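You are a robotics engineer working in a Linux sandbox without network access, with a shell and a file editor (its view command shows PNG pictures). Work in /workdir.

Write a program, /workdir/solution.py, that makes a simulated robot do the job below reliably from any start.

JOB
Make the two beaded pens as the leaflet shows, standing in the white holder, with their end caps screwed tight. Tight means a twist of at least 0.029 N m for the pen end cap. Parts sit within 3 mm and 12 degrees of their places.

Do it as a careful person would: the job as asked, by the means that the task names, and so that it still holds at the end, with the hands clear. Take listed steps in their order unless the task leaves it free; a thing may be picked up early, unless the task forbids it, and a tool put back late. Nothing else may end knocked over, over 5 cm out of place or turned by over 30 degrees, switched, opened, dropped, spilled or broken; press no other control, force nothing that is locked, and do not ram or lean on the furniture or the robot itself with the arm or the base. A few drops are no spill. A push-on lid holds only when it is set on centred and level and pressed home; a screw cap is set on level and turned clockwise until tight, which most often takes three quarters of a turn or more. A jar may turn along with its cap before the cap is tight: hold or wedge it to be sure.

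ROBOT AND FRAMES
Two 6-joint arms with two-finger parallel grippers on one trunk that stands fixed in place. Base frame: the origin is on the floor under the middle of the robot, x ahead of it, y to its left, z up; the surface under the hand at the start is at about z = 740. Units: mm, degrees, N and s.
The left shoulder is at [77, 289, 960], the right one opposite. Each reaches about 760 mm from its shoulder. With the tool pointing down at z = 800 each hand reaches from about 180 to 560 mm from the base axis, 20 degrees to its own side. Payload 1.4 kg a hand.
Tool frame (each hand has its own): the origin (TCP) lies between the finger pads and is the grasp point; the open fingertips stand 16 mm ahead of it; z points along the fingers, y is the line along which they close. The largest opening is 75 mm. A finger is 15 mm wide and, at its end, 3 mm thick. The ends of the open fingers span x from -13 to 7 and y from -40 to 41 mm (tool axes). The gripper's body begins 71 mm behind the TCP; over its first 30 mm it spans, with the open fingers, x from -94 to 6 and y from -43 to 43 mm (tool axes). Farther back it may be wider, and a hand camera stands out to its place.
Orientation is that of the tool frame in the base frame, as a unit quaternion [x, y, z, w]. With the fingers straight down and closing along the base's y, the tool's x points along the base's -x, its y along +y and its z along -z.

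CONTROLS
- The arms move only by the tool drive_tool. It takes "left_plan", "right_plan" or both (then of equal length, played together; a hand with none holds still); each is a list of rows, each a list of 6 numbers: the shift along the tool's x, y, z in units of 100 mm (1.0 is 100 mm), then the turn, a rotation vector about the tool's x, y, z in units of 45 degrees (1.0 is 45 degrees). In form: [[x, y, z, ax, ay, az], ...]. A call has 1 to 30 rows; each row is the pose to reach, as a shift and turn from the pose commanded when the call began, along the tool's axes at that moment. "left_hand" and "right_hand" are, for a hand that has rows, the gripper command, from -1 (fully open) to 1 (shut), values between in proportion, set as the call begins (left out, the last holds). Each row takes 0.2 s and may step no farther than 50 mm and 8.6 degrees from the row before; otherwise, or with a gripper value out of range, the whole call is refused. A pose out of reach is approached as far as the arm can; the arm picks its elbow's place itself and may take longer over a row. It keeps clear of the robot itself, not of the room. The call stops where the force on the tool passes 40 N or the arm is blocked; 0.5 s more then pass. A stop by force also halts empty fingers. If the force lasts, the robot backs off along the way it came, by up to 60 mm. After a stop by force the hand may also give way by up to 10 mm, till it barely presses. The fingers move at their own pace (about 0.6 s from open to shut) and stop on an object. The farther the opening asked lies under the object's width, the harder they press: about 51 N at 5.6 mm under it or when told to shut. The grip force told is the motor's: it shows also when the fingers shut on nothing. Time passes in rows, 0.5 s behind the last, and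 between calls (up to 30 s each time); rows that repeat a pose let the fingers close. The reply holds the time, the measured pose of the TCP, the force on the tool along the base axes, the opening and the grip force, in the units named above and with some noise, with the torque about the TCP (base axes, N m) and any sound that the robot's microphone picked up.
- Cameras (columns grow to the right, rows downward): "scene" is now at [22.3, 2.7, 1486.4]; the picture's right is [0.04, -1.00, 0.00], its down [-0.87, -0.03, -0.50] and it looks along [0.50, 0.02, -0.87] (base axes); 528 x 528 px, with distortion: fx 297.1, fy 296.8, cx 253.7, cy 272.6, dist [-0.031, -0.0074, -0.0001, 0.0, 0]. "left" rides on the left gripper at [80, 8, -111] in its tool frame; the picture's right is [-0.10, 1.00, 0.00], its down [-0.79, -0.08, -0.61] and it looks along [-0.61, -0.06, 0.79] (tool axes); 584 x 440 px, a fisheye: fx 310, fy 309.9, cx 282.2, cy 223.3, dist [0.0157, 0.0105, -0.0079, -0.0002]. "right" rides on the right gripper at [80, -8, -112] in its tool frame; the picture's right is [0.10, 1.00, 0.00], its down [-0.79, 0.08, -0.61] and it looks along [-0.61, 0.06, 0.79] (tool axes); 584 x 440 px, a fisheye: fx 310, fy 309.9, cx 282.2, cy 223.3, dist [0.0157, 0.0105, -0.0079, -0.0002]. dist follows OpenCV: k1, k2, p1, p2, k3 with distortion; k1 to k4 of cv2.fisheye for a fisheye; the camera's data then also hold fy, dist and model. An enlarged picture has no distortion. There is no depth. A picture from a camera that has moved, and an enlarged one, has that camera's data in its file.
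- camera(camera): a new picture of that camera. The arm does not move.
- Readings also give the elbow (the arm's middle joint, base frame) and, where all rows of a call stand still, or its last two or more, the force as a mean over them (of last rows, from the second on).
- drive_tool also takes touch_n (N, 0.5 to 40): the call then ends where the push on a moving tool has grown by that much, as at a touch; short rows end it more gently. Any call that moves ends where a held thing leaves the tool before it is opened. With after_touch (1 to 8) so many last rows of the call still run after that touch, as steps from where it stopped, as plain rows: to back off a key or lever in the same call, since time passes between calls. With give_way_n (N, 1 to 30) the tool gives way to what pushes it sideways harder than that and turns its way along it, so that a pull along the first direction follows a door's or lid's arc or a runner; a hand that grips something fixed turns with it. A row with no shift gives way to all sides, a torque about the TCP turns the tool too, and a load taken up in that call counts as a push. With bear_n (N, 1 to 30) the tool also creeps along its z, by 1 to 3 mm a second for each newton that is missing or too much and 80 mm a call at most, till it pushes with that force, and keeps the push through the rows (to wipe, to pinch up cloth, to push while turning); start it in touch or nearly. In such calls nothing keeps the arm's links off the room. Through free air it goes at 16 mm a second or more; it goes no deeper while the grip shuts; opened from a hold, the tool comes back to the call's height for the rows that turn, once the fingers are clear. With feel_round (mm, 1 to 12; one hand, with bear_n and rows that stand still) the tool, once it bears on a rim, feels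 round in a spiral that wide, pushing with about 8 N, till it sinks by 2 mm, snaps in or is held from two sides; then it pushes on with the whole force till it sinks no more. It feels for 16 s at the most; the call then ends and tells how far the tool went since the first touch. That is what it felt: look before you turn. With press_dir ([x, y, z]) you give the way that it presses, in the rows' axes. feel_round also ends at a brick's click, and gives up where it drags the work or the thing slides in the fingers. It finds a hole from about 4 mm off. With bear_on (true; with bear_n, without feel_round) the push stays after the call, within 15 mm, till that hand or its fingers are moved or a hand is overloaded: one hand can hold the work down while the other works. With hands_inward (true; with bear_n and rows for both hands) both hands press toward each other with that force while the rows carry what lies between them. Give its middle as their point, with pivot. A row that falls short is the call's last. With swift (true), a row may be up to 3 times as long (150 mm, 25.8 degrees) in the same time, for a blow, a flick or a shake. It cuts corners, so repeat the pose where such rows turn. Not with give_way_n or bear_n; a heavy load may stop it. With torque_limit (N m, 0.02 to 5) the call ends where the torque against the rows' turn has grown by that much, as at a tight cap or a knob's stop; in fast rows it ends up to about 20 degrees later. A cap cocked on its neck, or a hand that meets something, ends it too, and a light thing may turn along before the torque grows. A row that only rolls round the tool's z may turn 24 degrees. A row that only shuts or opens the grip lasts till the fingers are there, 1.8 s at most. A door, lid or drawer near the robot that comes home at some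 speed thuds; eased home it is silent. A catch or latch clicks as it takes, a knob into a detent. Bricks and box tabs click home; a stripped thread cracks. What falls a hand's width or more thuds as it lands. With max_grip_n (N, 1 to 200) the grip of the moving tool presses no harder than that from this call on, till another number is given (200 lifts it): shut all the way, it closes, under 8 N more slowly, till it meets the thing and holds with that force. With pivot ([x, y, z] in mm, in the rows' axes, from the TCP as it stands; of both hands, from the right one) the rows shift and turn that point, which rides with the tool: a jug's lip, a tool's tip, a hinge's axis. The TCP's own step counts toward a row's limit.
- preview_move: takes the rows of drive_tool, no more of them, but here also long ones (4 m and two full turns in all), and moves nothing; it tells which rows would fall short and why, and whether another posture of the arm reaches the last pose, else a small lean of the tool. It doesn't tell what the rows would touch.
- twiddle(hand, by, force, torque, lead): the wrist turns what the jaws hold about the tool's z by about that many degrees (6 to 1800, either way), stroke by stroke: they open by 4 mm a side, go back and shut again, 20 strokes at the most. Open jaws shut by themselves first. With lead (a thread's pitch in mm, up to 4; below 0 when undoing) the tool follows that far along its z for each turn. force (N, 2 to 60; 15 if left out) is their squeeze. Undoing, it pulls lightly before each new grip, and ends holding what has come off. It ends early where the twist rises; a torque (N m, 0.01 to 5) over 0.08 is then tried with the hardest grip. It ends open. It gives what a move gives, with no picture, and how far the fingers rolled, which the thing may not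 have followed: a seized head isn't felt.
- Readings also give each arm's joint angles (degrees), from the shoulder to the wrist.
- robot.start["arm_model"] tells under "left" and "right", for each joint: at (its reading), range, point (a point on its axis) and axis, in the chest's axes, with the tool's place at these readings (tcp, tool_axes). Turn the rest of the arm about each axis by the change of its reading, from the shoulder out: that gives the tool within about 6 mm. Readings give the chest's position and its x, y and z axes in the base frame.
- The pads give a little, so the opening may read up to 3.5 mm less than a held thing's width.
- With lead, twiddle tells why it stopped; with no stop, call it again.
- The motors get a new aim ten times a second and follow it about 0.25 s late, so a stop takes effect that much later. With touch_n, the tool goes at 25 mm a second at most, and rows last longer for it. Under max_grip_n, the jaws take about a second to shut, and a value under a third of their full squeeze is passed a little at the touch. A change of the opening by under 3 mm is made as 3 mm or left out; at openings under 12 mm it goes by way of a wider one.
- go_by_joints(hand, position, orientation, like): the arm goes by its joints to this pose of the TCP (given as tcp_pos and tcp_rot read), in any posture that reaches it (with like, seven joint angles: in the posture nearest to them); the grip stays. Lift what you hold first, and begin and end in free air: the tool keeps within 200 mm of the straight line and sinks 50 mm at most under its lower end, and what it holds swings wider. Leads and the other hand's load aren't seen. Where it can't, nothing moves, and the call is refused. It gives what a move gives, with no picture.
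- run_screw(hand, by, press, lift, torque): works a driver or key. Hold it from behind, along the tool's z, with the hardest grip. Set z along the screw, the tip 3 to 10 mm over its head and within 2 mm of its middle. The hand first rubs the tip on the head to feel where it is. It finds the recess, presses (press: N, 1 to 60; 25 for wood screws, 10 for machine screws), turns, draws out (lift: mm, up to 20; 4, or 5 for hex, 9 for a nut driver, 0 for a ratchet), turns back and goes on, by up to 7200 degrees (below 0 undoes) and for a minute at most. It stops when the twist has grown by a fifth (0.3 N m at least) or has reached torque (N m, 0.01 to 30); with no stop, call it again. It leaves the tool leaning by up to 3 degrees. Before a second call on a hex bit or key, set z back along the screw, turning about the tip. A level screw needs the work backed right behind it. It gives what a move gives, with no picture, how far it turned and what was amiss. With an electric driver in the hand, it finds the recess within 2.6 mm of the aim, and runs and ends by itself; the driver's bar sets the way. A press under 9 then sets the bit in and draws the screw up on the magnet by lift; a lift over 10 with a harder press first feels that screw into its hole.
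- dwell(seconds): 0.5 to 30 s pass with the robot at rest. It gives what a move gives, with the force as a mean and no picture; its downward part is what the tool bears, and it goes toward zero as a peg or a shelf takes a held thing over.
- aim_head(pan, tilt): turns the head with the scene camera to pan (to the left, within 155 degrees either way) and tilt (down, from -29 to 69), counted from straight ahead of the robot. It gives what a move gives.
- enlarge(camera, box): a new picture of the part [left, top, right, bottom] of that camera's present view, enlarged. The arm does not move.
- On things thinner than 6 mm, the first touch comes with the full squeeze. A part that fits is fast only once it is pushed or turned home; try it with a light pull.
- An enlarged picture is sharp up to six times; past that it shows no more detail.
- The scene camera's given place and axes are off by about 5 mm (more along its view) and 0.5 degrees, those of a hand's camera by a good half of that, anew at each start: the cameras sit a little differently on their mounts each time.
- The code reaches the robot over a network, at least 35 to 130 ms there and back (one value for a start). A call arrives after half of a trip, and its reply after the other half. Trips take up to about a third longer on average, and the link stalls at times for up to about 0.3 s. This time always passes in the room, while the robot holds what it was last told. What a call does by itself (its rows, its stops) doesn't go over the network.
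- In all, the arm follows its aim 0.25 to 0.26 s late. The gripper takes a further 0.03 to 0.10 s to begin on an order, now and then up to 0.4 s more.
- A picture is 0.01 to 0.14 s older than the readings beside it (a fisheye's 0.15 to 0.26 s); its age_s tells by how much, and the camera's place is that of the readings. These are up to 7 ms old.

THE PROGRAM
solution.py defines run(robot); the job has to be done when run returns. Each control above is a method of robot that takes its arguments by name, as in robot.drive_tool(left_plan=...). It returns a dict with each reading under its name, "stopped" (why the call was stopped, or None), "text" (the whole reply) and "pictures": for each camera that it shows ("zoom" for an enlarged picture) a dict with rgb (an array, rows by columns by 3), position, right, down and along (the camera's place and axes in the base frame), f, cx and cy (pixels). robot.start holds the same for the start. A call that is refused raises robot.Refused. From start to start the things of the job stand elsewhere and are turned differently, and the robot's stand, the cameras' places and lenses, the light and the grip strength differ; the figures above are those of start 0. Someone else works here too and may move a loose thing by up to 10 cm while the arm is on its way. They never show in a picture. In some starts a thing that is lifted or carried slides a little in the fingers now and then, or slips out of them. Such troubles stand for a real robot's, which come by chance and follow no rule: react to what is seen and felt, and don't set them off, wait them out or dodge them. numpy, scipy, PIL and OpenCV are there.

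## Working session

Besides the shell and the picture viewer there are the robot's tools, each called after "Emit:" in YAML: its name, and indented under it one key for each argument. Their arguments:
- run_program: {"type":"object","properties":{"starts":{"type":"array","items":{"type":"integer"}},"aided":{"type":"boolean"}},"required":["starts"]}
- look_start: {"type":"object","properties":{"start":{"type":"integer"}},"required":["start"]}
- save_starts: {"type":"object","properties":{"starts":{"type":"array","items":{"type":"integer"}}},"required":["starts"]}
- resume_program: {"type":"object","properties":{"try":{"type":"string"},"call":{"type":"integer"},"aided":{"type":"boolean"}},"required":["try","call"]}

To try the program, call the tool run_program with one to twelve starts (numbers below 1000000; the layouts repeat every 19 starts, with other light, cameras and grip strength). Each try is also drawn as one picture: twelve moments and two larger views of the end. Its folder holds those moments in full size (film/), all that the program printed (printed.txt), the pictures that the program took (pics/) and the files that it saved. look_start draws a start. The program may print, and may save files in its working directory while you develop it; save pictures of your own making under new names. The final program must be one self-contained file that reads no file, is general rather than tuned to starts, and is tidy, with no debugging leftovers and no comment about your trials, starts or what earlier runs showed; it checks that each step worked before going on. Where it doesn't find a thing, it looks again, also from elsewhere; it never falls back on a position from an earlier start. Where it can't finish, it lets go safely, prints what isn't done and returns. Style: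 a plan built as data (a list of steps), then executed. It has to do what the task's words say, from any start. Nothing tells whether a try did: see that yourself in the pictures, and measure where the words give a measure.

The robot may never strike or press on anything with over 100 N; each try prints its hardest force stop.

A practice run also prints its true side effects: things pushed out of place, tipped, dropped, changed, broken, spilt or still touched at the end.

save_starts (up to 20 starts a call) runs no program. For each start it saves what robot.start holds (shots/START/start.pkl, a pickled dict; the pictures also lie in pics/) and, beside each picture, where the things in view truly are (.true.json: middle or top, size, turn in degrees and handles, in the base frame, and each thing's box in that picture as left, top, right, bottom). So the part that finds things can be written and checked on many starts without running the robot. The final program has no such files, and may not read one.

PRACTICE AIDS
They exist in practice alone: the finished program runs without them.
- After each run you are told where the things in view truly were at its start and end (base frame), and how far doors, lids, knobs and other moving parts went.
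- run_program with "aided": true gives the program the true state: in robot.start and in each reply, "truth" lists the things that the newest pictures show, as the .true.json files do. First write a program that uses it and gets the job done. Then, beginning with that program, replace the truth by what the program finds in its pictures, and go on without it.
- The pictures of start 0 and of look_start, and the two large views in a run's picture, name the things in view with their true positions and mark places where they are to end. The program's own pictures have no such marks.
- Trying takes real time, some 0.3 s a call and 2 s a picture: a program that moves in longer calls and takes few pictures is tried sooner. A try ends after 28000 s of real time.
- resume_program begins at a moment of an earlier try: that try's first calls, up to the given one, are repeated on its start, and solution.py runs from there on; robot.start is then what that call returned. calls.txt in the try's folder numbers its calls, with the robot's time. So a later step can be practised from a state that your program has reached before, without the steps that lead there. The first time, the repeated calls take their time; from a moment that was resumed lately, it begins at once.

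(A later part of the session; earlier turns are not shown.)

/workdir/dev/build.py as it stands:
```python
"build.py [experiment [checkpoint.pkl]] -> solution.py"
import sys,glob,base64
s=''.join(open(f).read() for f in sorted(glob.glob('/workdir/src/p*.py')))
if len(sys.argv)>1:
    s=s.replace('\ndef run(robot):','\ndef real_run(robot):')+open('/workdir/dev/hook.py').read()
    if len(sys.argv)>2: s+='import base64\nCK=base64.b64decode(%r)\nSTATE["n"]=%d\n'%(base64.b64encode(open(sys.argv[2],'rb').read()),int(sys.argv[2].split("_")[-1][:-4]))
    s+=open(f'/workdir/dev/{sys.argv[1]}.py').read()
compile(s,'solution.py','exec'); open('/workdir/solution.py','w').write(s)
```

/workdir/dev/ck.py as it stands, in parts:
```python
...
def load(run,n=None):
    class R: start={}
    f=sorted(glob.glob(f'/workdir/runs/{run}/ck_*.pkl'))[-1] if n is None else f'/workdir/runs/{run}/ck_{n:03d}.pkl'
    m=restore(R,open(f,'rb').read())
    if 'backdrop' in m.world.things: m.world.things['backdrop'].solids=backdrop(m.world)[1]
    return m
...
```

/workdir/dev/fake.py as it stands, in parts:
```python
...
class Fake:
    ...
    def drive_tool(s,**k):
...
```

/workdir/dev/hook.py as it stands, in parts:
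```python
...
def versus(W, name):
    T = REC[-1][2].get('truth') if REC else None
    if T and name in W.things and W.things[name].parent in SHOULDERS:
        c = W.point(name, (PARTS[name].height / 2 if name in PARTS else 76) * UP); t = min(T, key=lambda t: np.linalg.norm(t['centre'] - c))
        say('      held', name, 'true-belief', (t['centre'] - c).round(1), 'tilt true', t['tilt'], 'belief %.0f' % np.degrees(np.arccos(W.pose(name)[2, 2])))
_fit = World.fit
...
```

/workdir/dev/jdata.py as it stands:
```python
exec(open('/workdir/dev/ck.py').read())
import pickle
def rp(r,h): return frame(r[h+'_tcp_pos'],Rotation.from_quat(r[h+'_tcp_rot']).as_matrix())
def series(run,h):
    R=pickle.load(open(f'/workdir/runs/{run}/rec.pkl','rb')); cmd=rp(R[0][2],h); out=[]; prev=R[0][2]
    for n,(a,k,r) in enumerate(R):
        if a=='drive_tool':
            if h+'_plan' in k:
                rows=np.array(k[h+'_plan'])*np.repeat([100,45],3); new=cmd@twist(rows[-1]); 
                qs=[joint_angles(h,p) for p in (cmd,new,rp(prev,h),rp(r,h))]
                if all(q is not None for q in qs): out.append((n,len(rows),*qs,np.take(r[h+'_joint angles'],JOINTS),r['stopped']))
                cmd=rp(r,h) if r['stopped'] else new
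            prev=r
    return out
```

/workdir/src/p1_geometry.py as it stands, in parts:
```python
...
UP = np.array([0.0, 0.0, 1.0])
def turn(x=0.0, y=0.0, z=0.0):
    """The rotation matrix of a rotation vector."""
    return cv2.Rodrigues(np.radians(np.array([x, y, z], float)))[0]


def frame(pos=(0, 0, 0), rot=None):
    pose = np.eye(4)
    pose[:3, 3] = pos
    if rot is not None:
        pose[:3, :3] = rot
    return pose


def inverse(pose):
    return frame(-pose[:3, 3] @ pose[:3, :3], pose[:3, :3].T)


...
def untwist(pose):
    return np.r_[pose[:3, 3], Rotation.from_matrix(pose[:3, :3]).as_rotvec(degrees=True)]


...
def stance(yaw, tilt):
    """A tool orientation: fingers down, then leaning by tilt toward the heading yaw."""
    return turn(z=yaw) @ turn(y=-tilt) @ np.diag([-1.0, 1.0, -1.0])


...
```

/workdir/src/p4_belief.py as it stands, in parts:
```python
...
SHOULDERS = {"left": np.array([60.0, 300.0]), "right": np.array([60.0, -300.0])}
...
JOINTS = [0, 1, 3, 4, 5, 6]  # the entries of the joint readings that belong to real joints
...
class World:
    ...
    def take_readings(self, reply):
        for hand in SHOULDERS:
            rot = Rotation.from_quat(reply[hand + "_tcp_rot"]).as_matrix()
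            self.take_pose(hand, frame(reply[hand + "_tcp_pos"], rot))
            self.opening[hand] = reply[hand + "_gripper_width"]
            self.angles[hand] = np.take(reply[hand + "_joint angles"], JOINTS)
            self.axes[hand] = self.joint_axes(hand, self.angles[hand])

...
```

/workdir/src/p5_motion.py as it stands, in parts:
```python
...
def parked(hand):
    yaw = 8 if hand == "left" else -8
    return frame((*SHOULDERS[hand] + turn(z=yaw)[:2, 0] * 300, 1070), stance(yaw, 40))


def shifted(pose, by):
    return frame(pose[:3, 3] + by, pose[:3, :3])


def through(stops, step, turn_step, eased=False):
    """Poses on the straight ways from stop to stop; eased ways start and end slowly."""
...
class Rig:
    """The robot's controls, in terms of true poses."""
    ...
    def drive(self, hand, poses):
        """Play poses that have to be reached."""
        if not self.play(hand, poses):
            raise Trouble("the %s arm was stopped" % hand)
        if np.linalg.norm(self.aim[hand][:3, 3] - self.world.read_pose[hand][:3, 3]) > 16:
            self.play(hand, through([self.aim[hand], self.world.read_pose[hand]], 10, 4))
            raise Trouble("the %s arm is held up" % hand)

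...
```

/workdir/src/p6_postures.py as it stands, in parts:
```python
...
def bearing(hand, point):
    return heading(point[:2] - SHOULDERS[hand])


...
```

```bash
cd /workdir; cat > /tmp/a.py <<'E'
exec(open('/workdir/dev/jdata.py').read())
pj=None
for n,l,c0,c1,a0,a1,j,st in series('021_start57','right'):
    if 122<n<156: print(n,l,'dcmd',(c1-c0)[1:4],'dact',(a1-a0)[1:4],'dj',(j-pj)[1:4],'j-a',(j-a1)[1:4], j if n==123 else '')
    pj=j
import pickle
R=pickle.load(open('/workdir/runs/021_start57/rec.pkl','rb'))
print('left arm standing still:')
for n in range(123,160):
    r=R[n][2]
    if 'left_tcp_pos' in r: print(n,r['left_tcp_pos'],r['left_tcp_rot'],r['left_joint angles'])
E
python3 /tmp/a.py | head -60; python3 - <<'E'
import glob,os,re,time
L=open('/workdir/runs/021_start70/log.txt').read().split('\n')
fs={int(f[-7:-4]):os.path.getmtime(f) for f in glob.glob('/workdir/runs/021_start70/ck_*.pkl')}
t0=None
for l in L:
    if 'CHECKPOINT' in l:
        n=int(l.split()[0]); t=fs[n]; print(l[:70], '%.0f min'%((t-(t0 or t))/60)); t0=t
E
```

```text
123 3 dcmd [-0.    0.   -0.43] dact [ 0.33  0.11 -0.41] dj [ 0.2  0.3 -0.6] j-a [-0.08  0.08 -0.02] [41.8 47.6 54.1 44.5 87.9 -0.6]
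124 3 dcmd [-0.9  -0.01  0.59] dact [-0.43 -0.03  0.55] dj [-0.4  0.1  0.4] j-a [-0.05  0.21 -0.17] 
125 3 dcmd [-0.    0.   -0.48] dact [-0.17 -0.12  0.05] dj [-0.2 -0.2  0.1] j-a [-0.07  0.14 -0.12] 
126 3 dcmd [ 0.8  -0.02 -0.15] dact [-0.16  0.44 -0.67] dj [ 0.1  0.  -0.3] j-a [ 0.19 -0.3   0.24] 
127 3 dcmd [ 0.21 -0.    0.41] dact [ 0.32 -0.07  0.24] dj [0.1 0.2 0. ] j-a [-0.03 -0.04  0.  ] 
128 3 dcmd [ 0.   -0.   -0.36] dact [ 0.52 -0.94  0.54] dj [ 0.6 -0.9  0.5] j-a [ 0.06  0.01 -0.04] 
129 3 dcmd [ 0.   -0.    0.16] dact [ 0.   -0.03  0.02] dj [0.  0.  0.1] j-a [0.05 0.03 0.04] 
130 3 dcmd [ 0.   -0.    0.16] dact [ 0.03  0.27 -0.03] dj [ 0.   0.3 -0.1] j-a [ 0.02  0.06 -0.04] 
131 3 dcmd [-0.8 -0.   0. ] dact [-0.2  -0.39  0.48] dj [-0.3 -0.3  0.4] j-a [-0.08  0.15 -0.12] 
132 3 dcmd [-0.    0.   -0.43] dact [-0.17  0.09 -0.52] dj [-0.1  0.1 -0.5] j-a [-0.01  0.16 -0.1 ] 
133 3 dcmd [ 0.8  -0.02  0.55] dact [-0.14  0.55 -0.13] dj [-0.1  0.3  0. ] j-a [ 0.03 -0.08  0.03] 
136 3 dcmd [ 0.   -0.   -0.38] dact [ 0.28 -0.35  0.14] dj [ 0.3 -0.3  0.1] j-a [ 0.05 -0.04 -0.  ] 
137 3 dcmd [ 0.   -0.    0.44] dact [-0.01  0.61  0.03] dj [0.  0.6 0. ] j-a [ 0.06 -0.05 -0.03] 
138 3 dcmd [-0.79  0.01 -0.67] dact [-0.03 -0.57 -0.21] dj [-0.1 -0.5 -0.3] j-a [-0.02  0.03 -0.13] 
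139 3 dcmd [ 0.   -0.    0.57] dact [-0.21  0.25  0.37] dj [-0.2  0.2  0.5] j-a [-0.01 -0.02 -0.  ] 
140 3 dcmd [ 0.   -0.   -0.55] dact [ 0.08 -0.7  -0.  ] dj [ 0.  -0.6 -0.1] j-a [-0.09  0.08 -0.1 ] 
141 3 dcmd [ 0.81 -0.03  0.6 ] dact [ 0.19  0.97 -0.42] dj [ 0.2  1.1 -0.4] j-a [-0.08  0.21 -0.08] 
142 3 dcmd [-0.82 -0.01 -0.11] dact [-0.18 -0.37  0.3 ] dj [-0.1 -0.6  0.4] j-a [ 0.   -0.02  0.03] 
145 3 dcmd [-0.    0.   -0.53] dact [-0.1   0.23 -0.57] dj [-0.1  0.3 -0.7] j-a [ 0.    0.05 -0.1 ] 
146 3 dcmd [ 0.   -0.    0.57] dact [-0.14 -0.04  0.46] dj [-0.1 -0.2  0.7] j-a [ 0.04 -0.11  0.14] 
147 3 dcmd [ 0.   -0.   -0.38] dact [ 0.12 -0.35  0.2 ] dj [ 0.   0.  -0.1] j-a [-0.07  0.24 -0.15] 
148 3 dcmd [ 0.75 -0.03  0.01] dact [ 0.    0.73 -0.75] dj [ 0.   0.7 -0.8] j-a [-0.08  0.2  -0.2 ] 
149 3 dcmd [-0.  0.  0.] dact [-0.05  0.31 -0.24] dj [ 0.   0.2 -0.2] j-a [-0.02  0.09 -0.16] 
150 3 dcmd [-0.76 -0.    0.35] dact [-0.11 -0.38  0.73] dj [-0.1 -0.5  0.9] j-a [-0.02 -0.03  0.01] 
151 3 dcmd [ 0.   -0.   -0.61] dact [ 0.05 -0.67 -0.06] dj [ 0.  -0.5 -0.2] j-a [-0.07  0.14 -0.13] 
152 3 dcmd [ 0.81 -0.03  0.57] dact [ 0.18  0.55 -0.13] dj [ 0.1  0.7 -0.3] j-a [-0.15  0.29 -0.31] 
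153 3 dcmd [-0.    0.   -0.11] dact [-0.19  0.09  0.02] dj [ 0.1 -0.3  0.4] j-a [ 0.14 -0.11  0.07] 
154 3 dcmd [-0.    0.   -0.46] dact [ 0.42 -0.16 -0.49] dj [ 0.2  0.1 -0.7] j-a [-0.07  0.16 -0.14] 
155 3 dcmd [-0.82  0.    0.7 ] dact [-0.25  0.1   0.56] dj [-0.2  0.   0.7] j-a [-0.02  0.05 -0.  ] 
left arm standing still:
123 [407.9, 127.7, 936.3] [0.256, 0.779, -0.172, 0.547] [21.2, -7.3, 0.0, 150.7, -32.8, 76.4, -5.8]
124 [407.9, 127.7, 936.2] [0.256, 0.779, -0.172, 0.547] [21.2, -7.3, 0.0, 150.7, -32.8, 76.4, -5.8]
125 [407.8, 127.7, 936.2] [0.256, 0.779, -0.172, 0.547] [21.2, -7.3, 0.0, 150.7, -32.8, 76.4, -5.8]
126 [407.8, 127.7, 936.2] [0.256, 0.779, -0.172, 0.547] [21.2, -7.3, 0.0, 150.7, -32.8, 76.4, -5.8]
127 [407.8, 127.7, 936.1] [0.256, 0.779, -0.172, 0.547] [21.2, -7.3, 0.0, 150.7, -32.8, 76.4, -5.8]
128 [407.8, 127.7, 936.1] [0.256, 0.779, -0.172, 0.547] [21.2, -7.3, 0.0, 150.8, -32.8, 76.4, -5.8]
129 [407.7, 127.6, 936.1] [0.256, 0.779, -0.172, 0.547] [21.2, -7.3, 0.0, 150.8, -32.8, 76.4, -5.8]
130 [407.7, 127.6, 936.1] [0.256, 0.779, -0.172, 0.547] [21.2, -7.3, 0.0, 150.8, -32.8, 76.4, -5.8]
131 [407.7, 127.5, 936.1] [0.256, 0.779, -0.172, 0.547] [21.2, -7.3, 0.0, 150.8, -32.8, 76.4, -5.8]
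132 [407.6, 127.5, 936.0] [0.256, 0.779, -0.172, 0.547] [21.2, -7.3, 0.0, 150.8, -32.8, 76.4, -5.8]
133 [407.6, 127.5, 936.0] [0.256, 0.779, -0.172, 0.547] [21.2, -7.3, 0.0, 150.8, -32.8, 76.4, -5.8]
136 [407.6, 127.5, 935.9] [0.256, 0.779, -0.172, 0.547] [21.2, -7.3, 0.0, 150.8, -32.8, 76.4, -5.8]
137 [407.6, 127.5, 935.9] [0.257, 0.778, -0.173, 0.546] [21.2, -7.3, 0.0, 150.8, -32.8, 76.4, -5.8]
138 [407.5, 127.5, 935.9] [0.257, 0.778, -0.173, 0.546] [21.2, -7.3, 0.0, 150.8, -32.8, 76.4, -5.8]
139 [407.5, 127.5, 935.8] [0.257, 0.778, -0.173, 0.546] [21.2, -7.3, 0.0, 150.8, -32.8, 76.4, -5.8]
140 [407.5, 127.5, 935.8] [0.257, 0.778, -0.173, 0.546] [21.2, -7.3, 0.0, 150.8, -32.8, 76.4, -5.8]
141 [407.5, 127.5, 935.8] [0.257, 0.778, -0.173, 0.546] [21.2, -7.3, 0.0, 150.8, -32.8, 76.4, -5.8]
142 [407.4, 127.5, 935.8] [0.257, 0.778, -0.173, 0.546] [21.2, -7.3, 0.0, 150.8, -32.8, 76.4, -5.8]
145 [407.4, 127.4, 935.7] [0.257, 0.778, -0.173, 0.546] [21.2, -7.3, 0.0, 150.8, -32.8, 76.4, -5.8]
146 [407.4, 127.4, 935.7] [0.257, 0.778, -0.173, 0.546] [21.2, -7.3, 0.0, 150.8, -32.8, 76.4, -5.8]
147 [407.4, 127.4, 935.7] [0.257, 0.778, -0.173, 0.546] [21.2, -7.3, 0.0, 150.8, -32.8, 76.4, -5.8]
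148 [407.4, 127.4, 935.6] [0.257, 0.779, -0.173, 0.545] [21.2, -7.3, 0.0, 150.8, -32.8, 76.4, -5.8]
149 [407.3, 127.4, 935.6] [0.257, 0.779, -0.173, 0.545] [21.2, -7.3, 0.0, 150.8, -32.8, 76.4, -5.8]
150 [407.3, 127.4, 935.6] [0.257, 0.779, -0.173, 0.545] [21.2, -7.3, 0.0, 150.8, -32.8, 76.4, -5.8]
151 [407.3, 127.4, 935.6] [0.257, 0.779, -0.173, 0.545] [21.3, -7.2, 0.0, 150.8, -32.8, 76.4, -5.8]
152 [407.3, 127.5, 935.5] [0.257, 0.779, -0.173, 0.545] [21.3, -7.2, 0.0, 150.8, -32.8, 76.4, -5.8]
153 [407.3, 127.5, 935.5] [0.257, 0.779, -0.173, 0.545] [21.3, -7.2, 0.0, 150.8, -32.8, 76.4, -5.8]
154 [407.3, 127.5, 935.5] [0.257, 0.779, -0.173, 0.545] [21.3, -7.2, 0.0, 150.8, -32.8, 76.4, -5.8]
155 [407.2, 127.5, 935.5] [0.257, 0.779, -0.173, 0.545] [21.3, -7.2, 0.0, 150.8, -32.8, 76.4, -5.8]
156 [407.2, 127.5, 935.5] [0.257, 0.779, -0.173, 0.545] [21.3, -7.2, 0.0, 150.8, -32.8, 76.4, -5.8]
  9    7.3 CHECKPOINT find_furniture 0 min
 13   17.6 CHECKPOINT survey right right board holder 0 min
 20   30.6 CHECKPOINT survey left left board holder rest 1 min
 51   72.8 CHECKPOINT stand_pen pink pen 2 min
100  137.7 CHECKPOINT thread left white round pink pen 4 min
151  202.1 CHECKPOINT thread right beige faceted pink pen 4 min
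202  268.1 CHECKPOINT thread left yellow flower pink pen 4 min
259  338.7 CHECKPOINT thread right pink round pink pen 5 min
303  396.3 CHECKPOINT set_cap left left cap pink pen 4 min
445  687.3 CHECKPOINT tighten left cap pink pen 32 min
486  748.0 CHECKPOINT stand_pen teal pen 4 min
523  797.3 CHECKPOINT thread right purple round teal pen 3 min
559  845.6 CHECKPOINT thread right blue star teal pen 3 min
604  903.2 CHECKPOINT thread left orange faceted teal pen 3 min
640  955.1 CHECKPOINT thread left green round teal pen 3 min
701 1029.1 CHECKPOINT set_cap right right cap teal pen 4 min
917 1401.3 CHECKPOINT tighten right cap teal pen 44 min
919 1410.7 CHECKPOINT withdraw 1 min
```

```bash
cd /workdir; cat > dev/x6.py <<'E'
STR={'direct':[(0,0,0)]*3,
 'S1':[(2.5,0,8),(0,0,6),(0,0,3.5),(0,0,1.5),(0,0,.4),(0,0,0),(0,0,0)],
 'S2':[(3,0,14),(3,0,14),(0,0,10),(0,0,6),(0,0,3),(0,0,1),(0,0,0),(0,0,0)],
 'S3':[(3,0,10),(0,0,5),(0,0,0),(0,0,0)],
 'dith':[(2.5,2.5,6),(-2,-2,-3),(1.6,1.6,4),(-1.2,-1.2,-2),(.8,.8,2),(-.4,-.4,-1),(0,0,0),(0,0,0)],
 'S5':[(3,-5,10),(3,-5,10),(1.5,-3,6),(.5,-1.2,2.5),(0,0,0),(0,0,0)]}
def main(robot):
    m=Rig(robot); W=m.world; rng=np.random.default_rng(1); out=[]
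    def both(P):
        k={h+'_plan':[(untwist(inverse(m.aim[h])@p)/np.repeat([100,45],3)).tolist() for p in P[h]] for h in P}
        r=robot.drive_tool(**k); W.take_readings(r)
        for h in P: m.aim[h]=P[h][-1]
    for h in SHOULDERS: m.drive(h,through([m.aim[h],parked(h)],45,7,True))
    for x,y,z in ((510,140,915),):
        base={}
        for h,s in (('left',1),('right',-1)):
            p=np.array([x,s*y,z]); base[h]=frame(p,stance(bearing(h,p),33)); m.drive(h,through([m.aim[h],base[h]],45,7,True))
        ax={h:np.c_[turn(z=bearing(h,base[h][:3,3]))[:,1],turn(z=bearing(h,base[h][:3,3]))[:,0],UP] for h in base}
        for name,rows in STR.items():
            off={h:np.zeros(3) for h in base}
            for t in range(9):
                goal={h:shifted(base[h],rng.uniform(-1,1,3)*[1.5,1.5,.5]) for h in base}
                both({h:[shifted(goal[h],off[h]+ax[h]@r) for r in rows] for h in base})
                e={h:W.read_pose[h][:3,3]-goal[h][:3,3] for h in base}; d=None
                if t%3==2:
                    p0={h:W.read_pose[h][:3,3] for h in base}
                    both({h:[shifted(m.aim[h],-k*UP) for k in (1,3,5,6,6)] for h in base}); d={h:(W.read_pose[h][:3,3]-p0[h])@ax[h] for h in base}
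                for h in base: out.append((name,h,t,e[h]@ax[h],None if d is None else d[h],off[h]@ax[h])); off[h]=off[h]-e[h]*(1 if t==0 else .7)
                if d is not None and name=='direct': both({h:[shifted(m.aim[h],6*UP)]*3 for h in base})
    pickle.dump(out,open('out.pkl','wb'))
E
python3 dev/build.py x6
```

```text
(no output)
```

Emit:
run_program:
  starts: [57,59,64,61]
  aided: true

```text
start 57: the program ran to its end; ended at 136 s after 79 calls; force stops 0; side effects: none; picture: runs/022_start57/film.png
truly, at the start (base frame, mm): pen holder middle [479.0, 38.0, 760.0], turned 88.0 degrees; beadable pen middle [352.0, 37.0, 764.0], turned -94.0 degrees; round bead middle [499.0, 277.0, 769.0], turned -68.0 degrees; faceted bead middle [363.0, -255.0, 769.0], turned -79.0 degrees; flower bead middle [464.0, 204.0, 774.0], turned -68.0 degrees; round bead middle [401.0, -136.0, 769.0], turned -79.0 degrees; beadable pen middle [395.0, 34.0, 764.0], turned -94.0 degrees; round bead middle [422.0, -244.0, 769.0], turned -79.0 degrees; star bead middle [342.0, -147.0, 774.0], turned -79.0 degrees; faceted bead middle [520.0, 226.0, 769.0], turned -68.0 degrees; round bead middle [423.0, 305.0, 769.0], turned -68.0 degrees; pen end cap middle [443.0, 254.0, 769.0], turned -68.0 degrees; pen end cap middle [412.0, -190.0, 769.0], turned -79.0 degrees; heart bead middle [353.0, -201.0, 774.0], turned -79.0 degrees; pin board middle [382.0, -196.0, 754.0], turned -79.0 degrees; pen rest middle [374.0, 39.0, 752.0], turned -94.0 degrees
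truly, at the end (base frame, mm): pen holder middle [479.0, 38.0, 760.0], turned 88.0 degrees; beadable pen middle [352.0, 37.0, 764.0], turned -94.0 degrees; round bead middle [499.0, 277.0, 769.0], turned -68.0 degrees; faceted bead middle [363.0, -255.0, 769.0], turned -79.0 degrees; flower bead middle [464.0, 204.0, 774.0], turned -68.0 degrees; round bead middle [401.0, -136.0, 769.0], turned -79.0 degrees; beadable pen middle [395.0, 34.0, 764.0], turned -94.0 degrees; round bead middle [422.0, -244.0, 769.0], turned -79.0 degrees; star bead middle [342.0, -147.0, 774.0], turned -79.0 degrees; faceted bead middle [520.0, 226.0, 769.0], turned -68.0 degrees; round bead middle [423.0, 305.0, 769.0], turned -68.0 degrees; pen end cap middle [443.0, 254.0, 769.0], turned -68.0 degrees; pen end cap middle [412.0, -190.0, 769.0], turned -79.0 degrees; pin board middle [471.0, 265.0, 754.0], turned -68.0 degrees; pin board middle [382.0, -196.0, 754.0], turned -79.0 degrees; heart bead middle [353.0, -201.0, 774.0], turned -79.0 degrees

start 59: the program ran to its end; ended at 137 s after 79 calls; force stops 0; side effects: none; picture: runs/022_start59/film.png
truly, at the start (base frame, mm): pen holder middle [488.0, 78.0, 760.0], turned 78.0 degrees; beadable pen middle [344.0, 128.0, 764.0], turned -83.0 degrees; round bead middle [537.0, 310.0, 769.0], turned -69.0 degrees; faceted bead middle [376.0, -201.0, 769.0], turned -120.0 degrees; flower bead middle [500.0, 238.0, 774.0], turned -69.0 degrees; round bead middle [483.0, -136.0, 769.0], turned -120.0 degrees; beadable pen middle [387.0, 133.0, 764.0], turned -83.0 degrees; round bead middle [428.0, -231.0, 769.0], turned -120.0 degrees; star bead middle [431.0, -106.0, 774.0], turned -120.0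 degrees; faceted bead middle [557.0, 258.0, 769.0], turned -69.0 degrees; round bead middle [462.0, 340.0, 769.0], turned -69.0 degrees; pen end cap middle [481.0, 289.0, 769.0], turned -69.0 degrees; pen end cap middle [455.0, -183.0, 769.0], turned -120.0 degrees; pen rest middle [365.0, 134.0, 752.0], turned -83.0 degrees; short divider middle [390.0, -620.0, 764.0], turned -90.0 degrees; pin board middle [509.0, 299.0, 754.0], turned -69.0 degrees
truly, at the end (base frame, mm): pen holder middle [488.0, 78.0, 760.0], turned 78.0 degrees; beadable pen middle [344.0, 128.0, 764.0], turned -83.0 degrees; round bead middle [537.0, 310.0, 769.0], turned -69.0 degrees; faceted bead middle [376.0, -201.0, 769.0], turned -120.0 degrees; flower bead middle [500.0, 238.0, 774.0], turned -69.0 degrees; round bead middle [483.0, -136.0, 769.0], turned -120.0 degrees; beadable pen middle [387.0, 133.0, 764.0], turned -83.0 degrees; round bead middle [428.0, -231.0, 769.0], turned -120.0 degrees; star bead middle [431.0, -106.0, 774.0], turned -120.0 degrees; faceted bead middle [557.0, 258.0, 769.0], turned -69.0 degrees; round bead middle [462.0, 340.0, 769.0], turned -69.0 degrees; pen end cap middle [481.0, 289.0, 769.0], turned -69.0 degrees; pen end cap middle [455.0, -183.0, 769.0], turned -120.0 degrees; heart bead middle [403.0, -153.0, 774.0], turned -120.0 degrees; pin board middle [429.0, -168.0, 754.0], turned -120.0 degrees; capsule leaflet middle [691.0, -170.0, 873.0], turned 90.0 degrees

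start 64: the program ran to its end; ended at 140 s after 79 calls; force stops 0; side effects: none; picture: runs/022_start64/film.png
truly, at the start (base frame, mm): pen holder middle [564.0, 39.0, 760.0], turned -75.0 degrees; beadable pen middle [384.0, 36.0, 764.0], turned -73.0 degrees; round bead middle [580.0, 326.0, 769.0], turned -68.0 degrees; faceted bead middle [450.0, -205.0, 769.0], turned -112.0 degrees; flower bead middle [544.0, 253.0, 774.0], turned -68.0 degrees; round bead middle [546.0, -125.0, 769.0], turned -112.0 degrees; beadable pen middle [426.0, 49.0, 764.0], turned -73.0 degrees; round bead middle [505.0, -227.0, 769.0], turned -112.0 degrees; star bead middle [490.0, -103.0, 774.0], turned -112.0 degrees; faceted bead middle [600.0, 275.0, 769.0], turned -68.0 degrees; round bead middle [504.0, 355.0, 769.0], turned -68.0 degrees; pen end cap middle [524.0, 304.0, 769.0], turned -68.0 degrees; pen end cap middle [526.0, -176.0, 769.0], turned -112.0 degrees; short divider middle [440.0, -670.0, 764.0], turned -90.0 degrees; long divider middle [480.0, -670.0, 764.0], turned -90.0 degrees; short divider middle [520.0, -670.0, 764.0], turned -90.0 degrees
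truly, at the end (base frame, mm): pen holder middle [564.0, 39.0, 760.0], turned -75.0 degrees; beadable pen middle [384.0, 36.0, 764.0], turned -73.0 degrees; round bead middle [580.0, 326.0, 769.0], turned -68.0 degrees; faceted bead middle [450.0, -205.0, 769.0], turned -112.0 degrees; flower bead middle [544.0, 253.0, 774.0], turned -68.0 degrees; round bead middle [546.0, -125.0, 769.0], turned -112.0 degrees; beadable pen middle [426.0, 49.0, 764.0], turned -73.0 degrees; round bead middle [505.0, -227.0, 769.0], turned -112.0 degrees; star bead middle [490.0, -103.0, 774.0], turned -112.0 degrees; faceted bead middle [600.0, 275.0, 769.0], turned -68.0 degrees; round bead middle [504.0, 355.0, 769.0], turned -68.0 degrees; pen end cap middle [524.0, 304.0, 769.0], turned -68.0 degrees; pen end cap middle [526.0, -176.0, 769.0], turned -112.0 degrees; heart bead middle [470.0, -154.0, 774.0], turned -112.0 degrees; pin board middle [498.0, -165.0, 754.0], turned -112.0 degrees; pen rest middle [404.0, 45.0, 752.0], turned -73.0 degrees

start 61: the program ran to its end; ended at 136 s after 79 calls; force stops 0; side effects: none; picture: runs/022_start61/film.png
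truly, at the start (base frame, mm): pen holder middle [544.0, -31.0, 760.0], turned 109.0 degrees; beadable pen middle [362.0, -42.0, 764.0], turned -86.0 degrees; round bead middle [522.0, 186.0, 769.0], turned -95.0 degrees; faceted bead middle [534.0, -331.0, 769.0], turned -84.0 degrees; flower bead middle [458.0, 137.0, 774.0], turned -95.0 degrees; round bead middle [582.0, -215.0, 769.0], turned -84.0 degrees; beadable pen middle [406.0, -39.0, 764.0], turned -86.0 degrees; round bead middle [594.0, -325.0, 769.0], turned -84.0 degrees; star bead middle [522.0, -222.0, 774.0], turned -84.0 degrees; faceted bead middle [517.0, 131.0, 769.0], turned -95.0 degrees; round bead middle [467.0, 246.0, 769.0], turned -95.0 degrees; pen end cap middle [462.0, 191.0, 769.0], turned -95.0 degrees; pen end cap middle [588.0, -270.0, 769.0], turned -84.0 degrees; cube bead middle [526.0, 241.0, 768.0], turned -95.0 degrees; pin board middle [492.0, 189.0, 754.0], turned -95.0 degrees; short divider middle [440.0, -720.0, 764.0], turned -90.0 degrees
truly, at the end (base frame, mm): pen holder middle [544.0, -31.0, 760.0], turned 109.0 degrees; beadable pen middle [362.0, -42.0, 764.0], turned -86.0 degrees; round bead middle [522.0, 186.0, 769.0], turned -95.0 degrees; faceted bead middle [534.0, -331.0, 769.0], turned -84.0 degrees; flower bead middle [458.0, 137.0, 774.0], turned -95.0 degrees; round bead middle [582.0, -215.0, 769.0], turned -84.0 degrees; beadable pen middle [406.0, -39.0, 764.0], turned -86.0 degrees; round bead middle [594.0, -325.0, 769.0], turned -84.0 degrees; star bead middle [522.0, -222.0, 774.0], turned -84.0 degrees; faceted bead middle [517.0, 131.0, 769.0], turned -95.0 degrees; round bead middle [467.0, 246.0, 769.0], turned -95.0 degrees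; pen end cap middle [462.0, 191.0, 769.0], turned -95.0 degrees; pen end cap middle [588.0, -270.0, 769.0], turned -84.0 degrees; pin board middle [492.0, 189.0, 754.0], turned -95.0 degrees; cube bead middle [526.0, 241.0, 768.0], turned -95.0 degrees; heart bead middle [528.0, -277.0, 774.0], turned -84.0 degrees
```

```bash
cd /workdir; cat > dev/an6.py <<'E'
import pickle,glob,numpy as np,sys
np.set_printoptions(precision=2,suppress=True,linewidth=200)
D=[(f,*x) for f in glob.glob('/workdir/runs/%s_*/out.pkl'%sys.argv[1]) for x in pickle.load(open(f,'rb'))]
for n in dict.fromkeys(d[1] for d in D):
    e=np.array([d[4] for d in D if d[1]==n and d[3]>=2]); dr=np.array([d[5] for d in D if d[1]==n and d[5] is not None]); e0=np.array([d[4] for d in D if d[1]==n and d[3]==0])
    print(n,'first',e0.mean(0),e0.std(0),'rms',np.sqrt((e**2).mean(0)),'max',np.abs(e).max(0),'drift mean',dr.mean(0),'sd',dr.std(0))
E
python3 dev/an6.py 022; python3 - <<'E'
import pickle,numpy as np
np.set_printoptions(precision=2,suppress=True,linewidth=200)
for x in pickle.load(open('/workdir/runs/022_start57/out.pkl','rb')):
    if x[1]=='right' and x[0] in('direct','S2','dith'): print(x[0],x[2],'raw',x[3]-x[5],'drift',x[4])
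E
```

```text
direct first [-0.37 -0.87  1.67] [1.08 0.57 0.39] rms [0.66 0.89 1.85] max [1.99 2.34 5.38] drift mean [-0.18  0.55 -2.96] sd [0.5  0.97 1.44]
S1 first [0.33 0.2  1.  ] [0.57 0.38 1.29] rms [0.48 0.74 2.13] max [1.08 2.3  4.6 ] drift mean [-0.15  0.22 -4.6 ] sd [0.34 0.68 1.33]
S2 first [ 0.36 -0.    1.92] [0.36 0.38 1.07] rms [0.58 0.65 1.72] max [1.19 1.46 4.78] drift mean [ 0.07  0.25 -5.01] sd [0.5  0.73 1.36]
S3 first [-0.25 -0.45  0.02] [0.48 0.58 1.66] rms [0.66 0.75 1.94] max [1.48 2.07 5.09] drift mean [-0.06  0.04 -4.25] sd [0.47 0.64 1.07]
dith first [ 0.04 -0.67 -0.95] [0.46 0.87 0.63] rms [0.56 0.75 1.89] max [1.88 1.62 3.88] drift mean [-0.12  0.61 -2.78] sd [0.47 0.65 1.15]
S5 first [ 0.33 -1.34  2.4 ] [0.4  0.81 1.26] rms [0.71 0.91 1.39] max [2.12 2.03 2.82] drift mean [-0.19  1.31 -4.45] sd [0.61 1.03 1.32]
direct 0 raw [-1.15 -1.94  1.48] drift None
direct 1 raw [-1.54 -1.32  1.94] drift None
direct 2 raw [-0.72 -1.11  1.2 ] drift [-0.35  1.57 -2.7 ]
direct 3 raw [-1.04 -0.78 -1.6 ] drift None
direct 4 raw [-0.83 -0.46 -3.08] drift None
direct 5 raw [-0.63 -0.54 -1.28] drift [-0.67  0.08 -2.9 ]
direct 6 raw [-1.35  0.29 -1.76] drift None
direct 7 raw [-0.99 -0.25 -1.87] drift None
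direct 8 raw [-0.22 -0.9  -2.13] drift [-0.37  1.04 -1.2 ]
S2 0 raw [ 0.25 -0.04  1.04] drift None
S2 1 raw [0.49 0.19 3.48] drift None
S2 2 raw [0.47 0.46 4.08] drift [ 0.28  0.1  -6.8 ]
S2 3 raw [ 0.86 -0.6  -1.1 ] drift None
S2 4 raw [1.02 0.13 2.92] drift None
S2 5 raw [ 1.25 -0.7   0.81] drift [-0.06  1.36 -2.1 ]
S2 6 raw [0.46 0.63 4.56] drift None
S2 7 raw [ 1.03 -0.36  2.12] drift None
S2 8 raw [0.68 0.89 4.48] drift [-0.05 -0.44 -6.6 ]
dith 0 raw [ 0.01 -0.54 -0.65] drift None
dith 1 raw [ 0.22 -0.63  0.91] drift None
dith 2 raw [-0.21 -0.64  0.19] drift [ 0.43  0.89 -2.6 ]
dith 3 raw [ 0.18 -0.56  1.44] drift None
dith 4 raw [ 0.26 -1.58 -1.48] drift None
dith 5 raw [0.37 0.31 2.16] drift [-0.38  0.18 -3.  ]
dith 6 raw [ 0.61 -0.55 -2.08] drift None
dith 7 raw [ 0.05 -0.77 -0.49] drift None
dith 8 raw [ 0.34 -0.07  2.1 ] drift [-0.38 -0.13 -4.3 ]
```

```bash
cd /workdir; cat > /tmp/a.py <<'E'
exec(open('/workdir/dev/jdata.py').read())
rows=[]
for run in sorted(glob.glob('/workdir/runs/019_*')+glob.glob('/workdir/runs/021_*')):
    R=pickle.load(open(run+'/rec.pkl','rb')); prev=R[0][2]
    for n,(a,k,r) in enumerate(R):
        if a=='drive_tool':
            for h in SHOULDERS:
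                if h+'_plan' in k and not r['stopped']:
                    rw=np.array(k[h+'_plan'])*np.repeat([100,45],3); d=rp(prev,h)[:3,:3]@rw[-1,:3]; act=rp(r,h)[:3,3]-rp(prev,h)[:3,3]
                    dj=np.take(r[h+'_joint angles'],JOINTS)-np.take(prev[h+'_joint angles'],JOINTS)
                    rows.append((np.linalg.norm(d),np.linalg.norm(rw[-1,3:]),len(rw),*d,*act,*dj,h+'_hand' in k,'019' in run))
            prev=r
A=np.array(rows,float)
for lo,hi in ((0,.01),(.01,.4),(.4,.6),(.6,.8),(.8,1),(1,1.3),(1.3,1.7),(1.7,2.2),(2.2,3),(3,5)):
    for nm,s in (('cart',A[:,1]<.02),('rot',A[:,1]>.02)):
        s=s&(A[:,0]>=lo)&(A[:,0]<hi)&(A[:,1]<2)&(A[:,15]==0 if lo else True)
        if s.sum()>3:
            d,a=A[s,3:6],A[s,6:9]; g=(d*a).sum(0)/((d*d).sum(0)+1e-9)
            print(lo,hi,nm,s.sum(),'gain',g,'resid',(a-g*d).std(0),'dj sd',A[s,9:15].std(0))
E
python3 /tmp/a.py
```

```text
0 0.01 cart 337 gain [ 0.  0. -0.] resid [0.82 0.66 1.17] dj sd [0.09 0.2  0.33 0.31 0.17 0.15]
0.01 0.4 cart 8 gain [0.33 0.67 0.  ] resid [0.13 0.28 0.08] dj sd [0.04 0.   0.03 0.   0.03 0.  ]
0.01 0.4 rot 9 gain [0.48 1.38 0.79] resid [0.23 0.24 0.22] dj sd [0.05 0.   0.05 0.03 0.03 0.03]
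0.4 0.6 cart 44 gain [ 0.9   0.65 -0.6 ] resid [0.52 0.5  1.11] dj sd [0.04 0.05 0.27 0.1  0.03 0.03]
0.4 0.6 rot 7 gain [1.77 0.56 3.69] resid [0.4  0.51 0.67] dj sd [0.07 0.05 0.15 0.14 0.07 0.  ]
0.6 0.8 cart 68 gain [0.53 0.68 0.99] resid [0.5  0.45 1.17] dj sd [0.06 0.07 0.27 0.12 0.02 0.05]
0.6 0.8 rot 6 gain [1.44 2.28 4.76] resid [0.4  0.59 0.87] dj sd [0.06 0.05 0.15 0.12 0.16 0.06]
0.8 1 cart 37 gain [0.77 0.65 0.41] resid [0.59 0.35 0.99] dj sd [0.08 0.07 0.27 0.18 0.07 0.05]
0.8 1 rot 4 gain [ 0.9   1.74 -0.07] resid [0.46 0.36 0.24] dj sd [0.11 0.08 0.21 0.19 0.23 0.13]
1 1.3 cart 62 gain [0.67 0.95 0.56] resid [0.52 0.5  0.89] dj sd [0.08 0.11 0.23 0.17 0.06 0.06]
1 1.3 rot 37 gain [1.2  0.71 2.08] resid [0.88 0.61 0.88] dj sd [0.08 0.08 0.17 0.34 0.28 0.08]
1.3 1.7 cart 59 gain [0.63 0.65 0.49] resid [0.69 0.37 1.07] dj sd [0.07 0.11 0.28 0.23 0.11 0.04]
1.3 1.7 rot 43 gain [0.69 0.91 0.97] resid [0.62 0.59 1.43] dj sd [0.09 0.17 0.34 0.33 0.23 0.1 ]
1.7 2.2 cart 134 gain [0.64 0.77 0.82] resid [0.61 0.47 1.44] dj sd [0.06 0.12 0.41 0.34 0.08 0.05]
1.7 2.2 rot 97 gain [0.74 0.78 0.75] resid [0.77 0.53 1.51] dj sd [0.08 0.16 0.34 0.41 0.24 0.09]
2.2 3 cart 180 gain [0.85 0.63 0.9 ] resid [0.71 0.65 1.52] dj sd [0.12 0.26 0.54 0.37 0.17 0.09]
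2.2 3 rot 223 gain [0.68 0.74 0.93] resid [0.69 0.52 1.29] dj sd [0.06 0.23 0.3  0.45 0.22 0.07]
3 5 cart 193 gain [0.85 0.79 0.98] resid [0.87 0.8  2.39] dj sd [0.19 0.22 0.69 0.51 0.24 0.15]
3 5 rot 181 gain [0.93 0.85 1.02] resid [0.92 0.63 1.46] dj sd [0.09 0.29 0.34 0.64 0.4  0.11]
```

```bash
cd /workdir; t(){ echo "#### $1"; tail -$2 runs/021_start$1/log.txt | sed 's/ w \([0-9.]*\) .*/ w \1/; s/true-belief/tb/' | cut -c1-130; }; t 61 42; t 63 22; t 65 14; t 66 36
```

```text
#### 61
 76  115.6       held white round tb [ 8.7 -6.9 -0.2] tilt true 1 belief 0
 77  115.6    fit left pink pen OK 0.96 [ 0.13  0.94 -0.18 -0.18 -0.27  0.02]
 77  115.6    fit left white round OK 0.96 [ 0.17 -0.04  0.39 -0.01  0.12 -0.  ]
 77  115.6       held white round tb [ 9.  -6.8 -0.7] tilt true 1 belief 0
 78  117.5 play left 3  at [518.4  14.7 928.5] err [-0.07  1.08  1.11] 0.2 F [-0.6, 1.0, -0.7] w 13.6
 79  118.7 play left 3  at [520.4  13.5 927. ] err [0.   0.68 2.22] 0.2 F [-0.4, 0.4, 0.3] w 13.6
 80  119.8 play left 3  at [518.6  14.4 922.3] err [0.11 0.06 0.8 ] 0.1 F [0.5, -0.3, 0.1] w 13.6
 81  121.0 play left 3  at [520.7  14.  918.8] err [ 0.38  0.33 -0.27] 0.3 F [-0.7, 1.1, -0.1] w 13.6
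 82  122.1 play left 3  at [520.6  13.8 918. ] err [ 2.64 -0.34  0.03] 0.4 F [0.3, 0.1, 0.0] w 13.6
 83  123.3 play left 3  at [518.3  15.1 916.7] err [ 1.41  0.34 -0.95] 0.2 F [-1.6, 0.5, 0.0] w 13.6
 84  124.4 play left 3  at [520.7  13.6 921.3] err [ 1.32  0.28 -3.92] 0.5 F [4.0, -3.1, 0.7] w 13.6
 85  125.5 play left 3  at [518.7  14.6 919.6] err [ 1.71 -0.16  2.18] 0.3 F [-0.5, 0.7, -0.5] w 13.6
 86  126.7 play left 3  at [519.5  14.1 915.2] err [ 0.78  0.38 -3.1 ] 0.4 F [-2.3, 1.7, -1.4] w 13.6
 87  127.8 play left 3  at [518.9  15.1 918. ] err [ 0.44  0.08 -7.87] 1.1 F [-0.4, -0.3, -0.6] w 13.6
 88  129.0 play left 3  at [520.9  13.5 920.9] err [ 0.61 -0.42 -5.74] 0.8 F [1.2, -0.5, 0.2] w 13.6
 89  130.1 play left 3  at [518.2  15.5 917.3] err [ 0.43  0.04 -1.97] 0.2 F [-0.6, 0.4, -0.3] w 13.6
 90  130.1    fit right pink pen OK 1.00 [ 0.11 -0.06  0.47  0.02  0.02 -0.02]
 90  130.1    fit right white round OK 0.69 [ 0.47  0.05 -0.96 -0.4   1.32 -0.03]
 90  130.1       held white round tb [ 8.1 -6.7  0.2] tilt true 2 belief 2
 91  130.1    fit left pink pen OK 1.00 [-0.46  0.66  0.22  0.01 -0.02  0.05]
 91  130.1    fit left white round OK 0.98 [ 0.11 -0.    0.02  0.    0.12 -0.01]
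 91  130.1       held white round tb [ 8.7 -6.5  0.1] tilt true 2 belief 2
 92  132.0 play left 3  at [519.4  13.8 918.4] err [-0.81  0.68 -7.43] 1.1 F [0.3, -0.7, -0.1] w 13.6
 93  133.1 play left 3  at [519.7  14.5 918.6] err [-0.71  1.06 -7.23] 1.1 F [-0.1, 0.3, 0.3] w 13.6
 94  133.1    fit right pink pen OK 1.00 [ 0.09 -0.03  0.03  0.01  0.01 -0.02]
 94  133.1    fit right white round OK 0.80 [ 0.16  0.08 -0.17 -0.16  0.32 -0.01]
 94  133.1       held white round tb [ 7.7 -6.  -0. ] tilt true 1 belief 2
 95  133.1    fit left pink pen OK 0.98 [-0.23  0.53  0.41 -0.06 -0.02  0.02]
 95  133.1    fit left white round OK 0.98 [ 0.06 -0.02 -0.03  0.01  0.07 -0.01]
 95  133.1       held white round tb [ 8.  -5.7 -0.1] tilt true 1 belief 2
 95  133.1 == lower left white round pink pen
 96  134.9 play left 3  at [520.5  12.8 916. ] err [ 0.52 -0.25 -1.94] 0.2 F [1.2, -0.1, 0.1] w 13.6
 97  136.1 play left 3  at [518.8  14.9 916.1] err [ 0.75 -0.15  1.02] 0.1 F [-1.7, 0.5, 0.6] w 13.6
 98  137.2 play left 3  at [520.4  13.2 914.8] err [ 0.94 -0.05  1.63] 0.2 F [0.7, 0.5, 0.2] w 13.6
 99  138.3 play left 3  at [520.6  13.5 913.8] err [ 2.49 -1.79  3.67] 0.7 F [-0.8, 0.0, -0.9] w 13.6
100  139.5 play left 3  at [520.5  13.4 913.8] err [ 3.29 -2.47  6.11] 1.1 F [-0.6, 0.7, 0.7] w 13.6
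101  140.6 play left 3  at [521.6  13.6 913.8] err [ 5.32 -2.86  8.75] 1.8 F [-0.6, 0.2, 2.2] w 13.6
102  141.8 play left 3  at [519.9  14.  913.8] err [ 6.87 -3.15 11.49] 2.2 F [-1.2, 0.8, 0.9] w 13.6
103  142.9 play left 3  at [520.5  13.2 913.6] err [ 7.72 -4.1  13.91] 2.9 F [0.4, -0.6, 3.4] w 13.6
104  144.1 play left 2  at [523.   13.1 915.1] err [ 2.4 -0.1  1.5] 0.6 F [3.8, -2.5, 1.8] w 13.6
104  144.1 TROUBLE the left arm is held up
104  144.1 CHECKPOINT trouble
#### 63
 99  143.0 play left 4  at [456.7  64.7 936.8] err [-0.01  0.19 -2.89] 0.3 F [1.0, -0.8, 0.5] w 32.7
100  143.0    fit right pink pen OK 0.96 [ 0.39 -0.27 -0.26  0.05 -0.12 -0.02]
100  143.0    fit right white round OK 0.93 [-0.28 -0.4   0.12  0.14  0.02  5.72]
100  143.0 CHECKPOINT thread left white round pink pen
100  143.0 == thread right beige faceted pink pen
100  143.0 == line_up right beige faceted pink pen
100  143.0 == take_part right beige faceted pink pen
100  143.0 == park left
101  146.7 play left 14  at [ 358.3  341.7 1067.2] err [ 1.67 -0.4  -2.96] 0.4 F [0.3, -0.4, 0.5] w 32.7
102  148.7 play right 2 {'max_grip_n': 200, 'right_hand': 0.3} at [408.2  -6.9 935.4] err [1.3  0.12 0.88] 0.2 F [-0.6, -0.1, 0.2]
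103  151.8 play right 12  at [ 298.  -130.4  820. ] err [1.91 2.44 0.69] 0.6 F [-0.5, 0.4, -0.1] w 26.1
104  151.8    fit right right OK 0.76 [ 0.98 -0.07 -0.38 -0.05 -0.01  0.05]
104  151.8    fit right right board OK 0.88 [ 0.41  1.05 -1.83 -0.08 -0.18 -0.33]
105  154.4 play right 8  at [ 306.3 -123.6  783.3] err [-1.6  -0.44  0.14] 0.3 F [-1.1, -0.8, 0.0] w 26.1
106  154.4    fit right beige faceted OK 1.00 [ 1.21 -1.14  0.82 -0.15  0.24  0.35]
107  155.8 play right 3  at [ 308.6 -121.8  780.1] err [-1.05 -1.18 -0.57] 0.6 F [-0.9, -0.1, 0.7] w 26.1
108  155.8    fit right beige faceted OK 0.99 [ 0.78  0.11  0.76 -0.16  0.23  0.24]
108  155.8 == seize right beige faceted
109  158.8 play right 7 {'max_grip_n': 15, 'right_hand': 1.0} at [ 310.6 -120.7  780. ] err [ 0.75 -0.38 -0.07] 0.3 F [0.2, 0.1, 0
110  160.2 play right 2 {'max_grip_n': 200, 'right_hand': 0.3} at [ 310.5 -120.6  780. ] err [ 0.65 -0.28 -0.07] 0.3 F [0.3, -0.1,
110  160.2 TROUBLE the fingers missed the beige faceted
110  160.2 CHECKPOINT trouble
#### 65
224  292.5    fit right pink round OK 0.89 [ 0.97 -0.   -0.08 -0.01  0.02 -0.05]
225  295.4 play right 11  at [ 508.3 -176.3  796.9] err [-1.48 -0.6  -4.91] 0.7 F [-1.1, -1.1, -0.4] w 13.5
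226  295.4    fit right pink round FAIL 0.13 [ 0.26  0.67  1.06 -0.06 -0.05 -0.01]
226  295.4       held pink round tb [ 1.3 -1.   0.2] tilt true 1 belief 1
227  298.8 play right 12  at [506.4 -83.1 928.7] err [ 0.55 -1.66 -0.13] 0.2 F [-0.6, 0.2, -0.2] w 13.5
228  303.0 play left 17  at [445.5 -10.1 934.6] err [-0.42  2.56 -0.15] 0.9 F [0.1, 1.3, -0.6] w 25.7
229  303.0    fit left pink pen OK 0.93 [ 0.07 -0.41  0.7  -0.16 -0.1  -0.06]
229  303.0    fit left pink round FAIL 0.00 [0. 0. 0. 0. 0. 0.]
229  303.0       held pink round tb [ 0.2 -1.7 -1. ] tilt true 0 belief 0
230  303.0    fit left pink pen OK 0.95 [-0.02  0.05 -0.01 -0.   -0.01 -0.03]
230  303.0    fit left pink round FAIL 0.00 [0. 0. 0. 0. 0. 0.]
230  303.0       held pink round tb [ 0.2 -1.7 -1. ] tilt true 0 belief 0
230  303.0 TROUBLE the pink round is not where it was
230  303.0 CHECKPOINT trouble
#### 66
 18   28.6    fit left holder OK 1.00 [ 3.5  -1.71  3.11 -0.27 -0.69 -0.09]
 19   31.3 play left 8  at [325.9  53.4 885.3] err [ 0.83  1.29 -2.39] 0.5 F [0.2, -0.7, 0.3] w 75.0
 20   31.3    fit left left OK 0.83 [ 0.01 -0.01 -0.04  0.06  0.08  0.01]
 20   31.3    fit left rest OK 0.75 [ 4.84 -0.77 -0.68  0.97 -0.76 -0.18]
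 20   31.3 CHECKPOINT survey left left board holder rest
 20   31.3 == stand_pen pink pen
 20   31.3 == take_pen pink pen
 20   31.3 == park right
 21   33.4 play left 2 {'max_grip_n': 200, 'left_hand': 0.41} at [324.8  54.6 886.1] err [ 0.08  0.41 -1.67] 0.4 F [1.5, -0.4, 0.4
 22   36.2 play left 11  at [324.9 -19.1 814.9] err [-0.18 -1.9   1.71] 0.8 F [-0.8, 2.0, 0.1] w 21.8
 23   36.2    fit left left OK 0.74 [ 1.09  0.05 -0.1   0.09 -0.04  0.02]
 23   36.2    fit left rest OK 0.74 [-0.81  0.63  1.26  0.46 -0.34 -0.02]
 23   36.2    fit left pink pen OK 0.76 [ 0.01  0.28 -0.08  0.68 -0.04 -0.01]
 24   38.7 play left 7  at [325.7 -11.8 780.9] err [-1.33 -1.83  1.29] 0.3 F [1.2, 0.4, 0.1] w 21.8
 25   38.7    fit left pink pen OK 0.83 [-0.97  1.91 -0.58 -0.5   0.04 -0.01]
 26   40.1 play left 3  at [327.7 -10.  779.5] err [-0.58 -1.56  3.08] 0.4 F [-0.2, 0.6, -0.5] w 21.8
 27   41.3 play left 3  at [328.7  -9.9 776.2] err [-0.25 -1.56  2.82] 0.4 F [-0.3, 0.4, 0.6] w 21.8
 28   42.5 play left 3  at [328.4  -9.4 774.7] err [-0.32 -1.4   3.  ] 0.6 F [0.7, -0.4, 0.2] w 21.8
 29   42.5    fit left pink pen OK 0.84 [-0.77 -0.55 -0.26  0.02  0.11  0.02]
 30   43.9 play left 3  at [327.4  -8.9 773. ] err [ 0.94 -0.94  1.76] 0.5 F [0.2, 0.0, 0.8] w 21.8
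 31   45.1 play left 3  at [328.7 -10.  774.2] err [-0.86  0.64 -2.17] 0.6 F [0.1, 0.2, 0.0] w 21.8
 32   45.1    fit left pink pen OK 0.85 [-0.82  0.2   0.31 -0.02  0.13  0.02]
 33   46.5 play left 3  at [327.8 -10.1 773.8] err [ 0.45 -0.4  -2.38] 0.5 F [0.8, -1.9, 0.4] w 21.8
 34   47.6 play left 3  at [328.2  -8.9 774.3] err [-0.19  0.07 -2.29] 0.4 F [0.0, -0.8, 0.5] w 21.8
 35   48.8 play left 3  at [328.6  -9.8 775.1] err [-0.26  1.32 -0.72] 0.7 F [0.1, -0.2, -0.1] w 21.8
 36   48.8    fit left pink pen OK 0.83 [-0.84 -0.01 -0.1  -0.06  0.21  0.02]
 37   50.4 play left 3  at [325.9  -8.3 773.3] err [-1.27  1.77 -2.65] 0.7 F [-1.7, 1.9, 1.0] w 21.8
 38   51.6 play left 3  at [328.9 -10.  776.5] err [-1.52  1.21 -1.  ] 0.7 F [-0.6, 1.8, 0.5] w 21.8
 39   52.8 play left 3  at [330.1 -12.3 775.5] err [ 0.85 -1.23  4.29] 0.4 F [-0.2, -0.7, 0.8] w 21.8
 40   54.0 play left 3  at [327.9  -8.8 773.8] err [ 0.81 -0.94  3.14] 0.4 F [0.0, 0.2, 0.6] w 21.8
 41   55.1 play left 3  at [327.7  -9.4 772.7] err [-0.68  0.39  2.64] 0.4 F [-0.6, 0.4, 0.8] w 21.8
 42   56.3 play left 3  at [328.9 -10.1 773.9] err [-1.79  1.18 -1.93] 0.6 F [0.1, -0.3, 0.5] w 21.8
 43   56.3    fit left pink pen OK 0.87 [-0.89 -0.22  0.   -0.1   0.13  0.03]
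 44   57.7 play left 3  at [328.4  -9.9 773.7] err [-0.13  0.29 -1.9 ] 0.5 F [0.4, 0.1, 0.0] w 21.8
 44   57.7 TROUBLE the fingers don't come round the pink pen
 44   57.7 CHECKPOINT trouble
```

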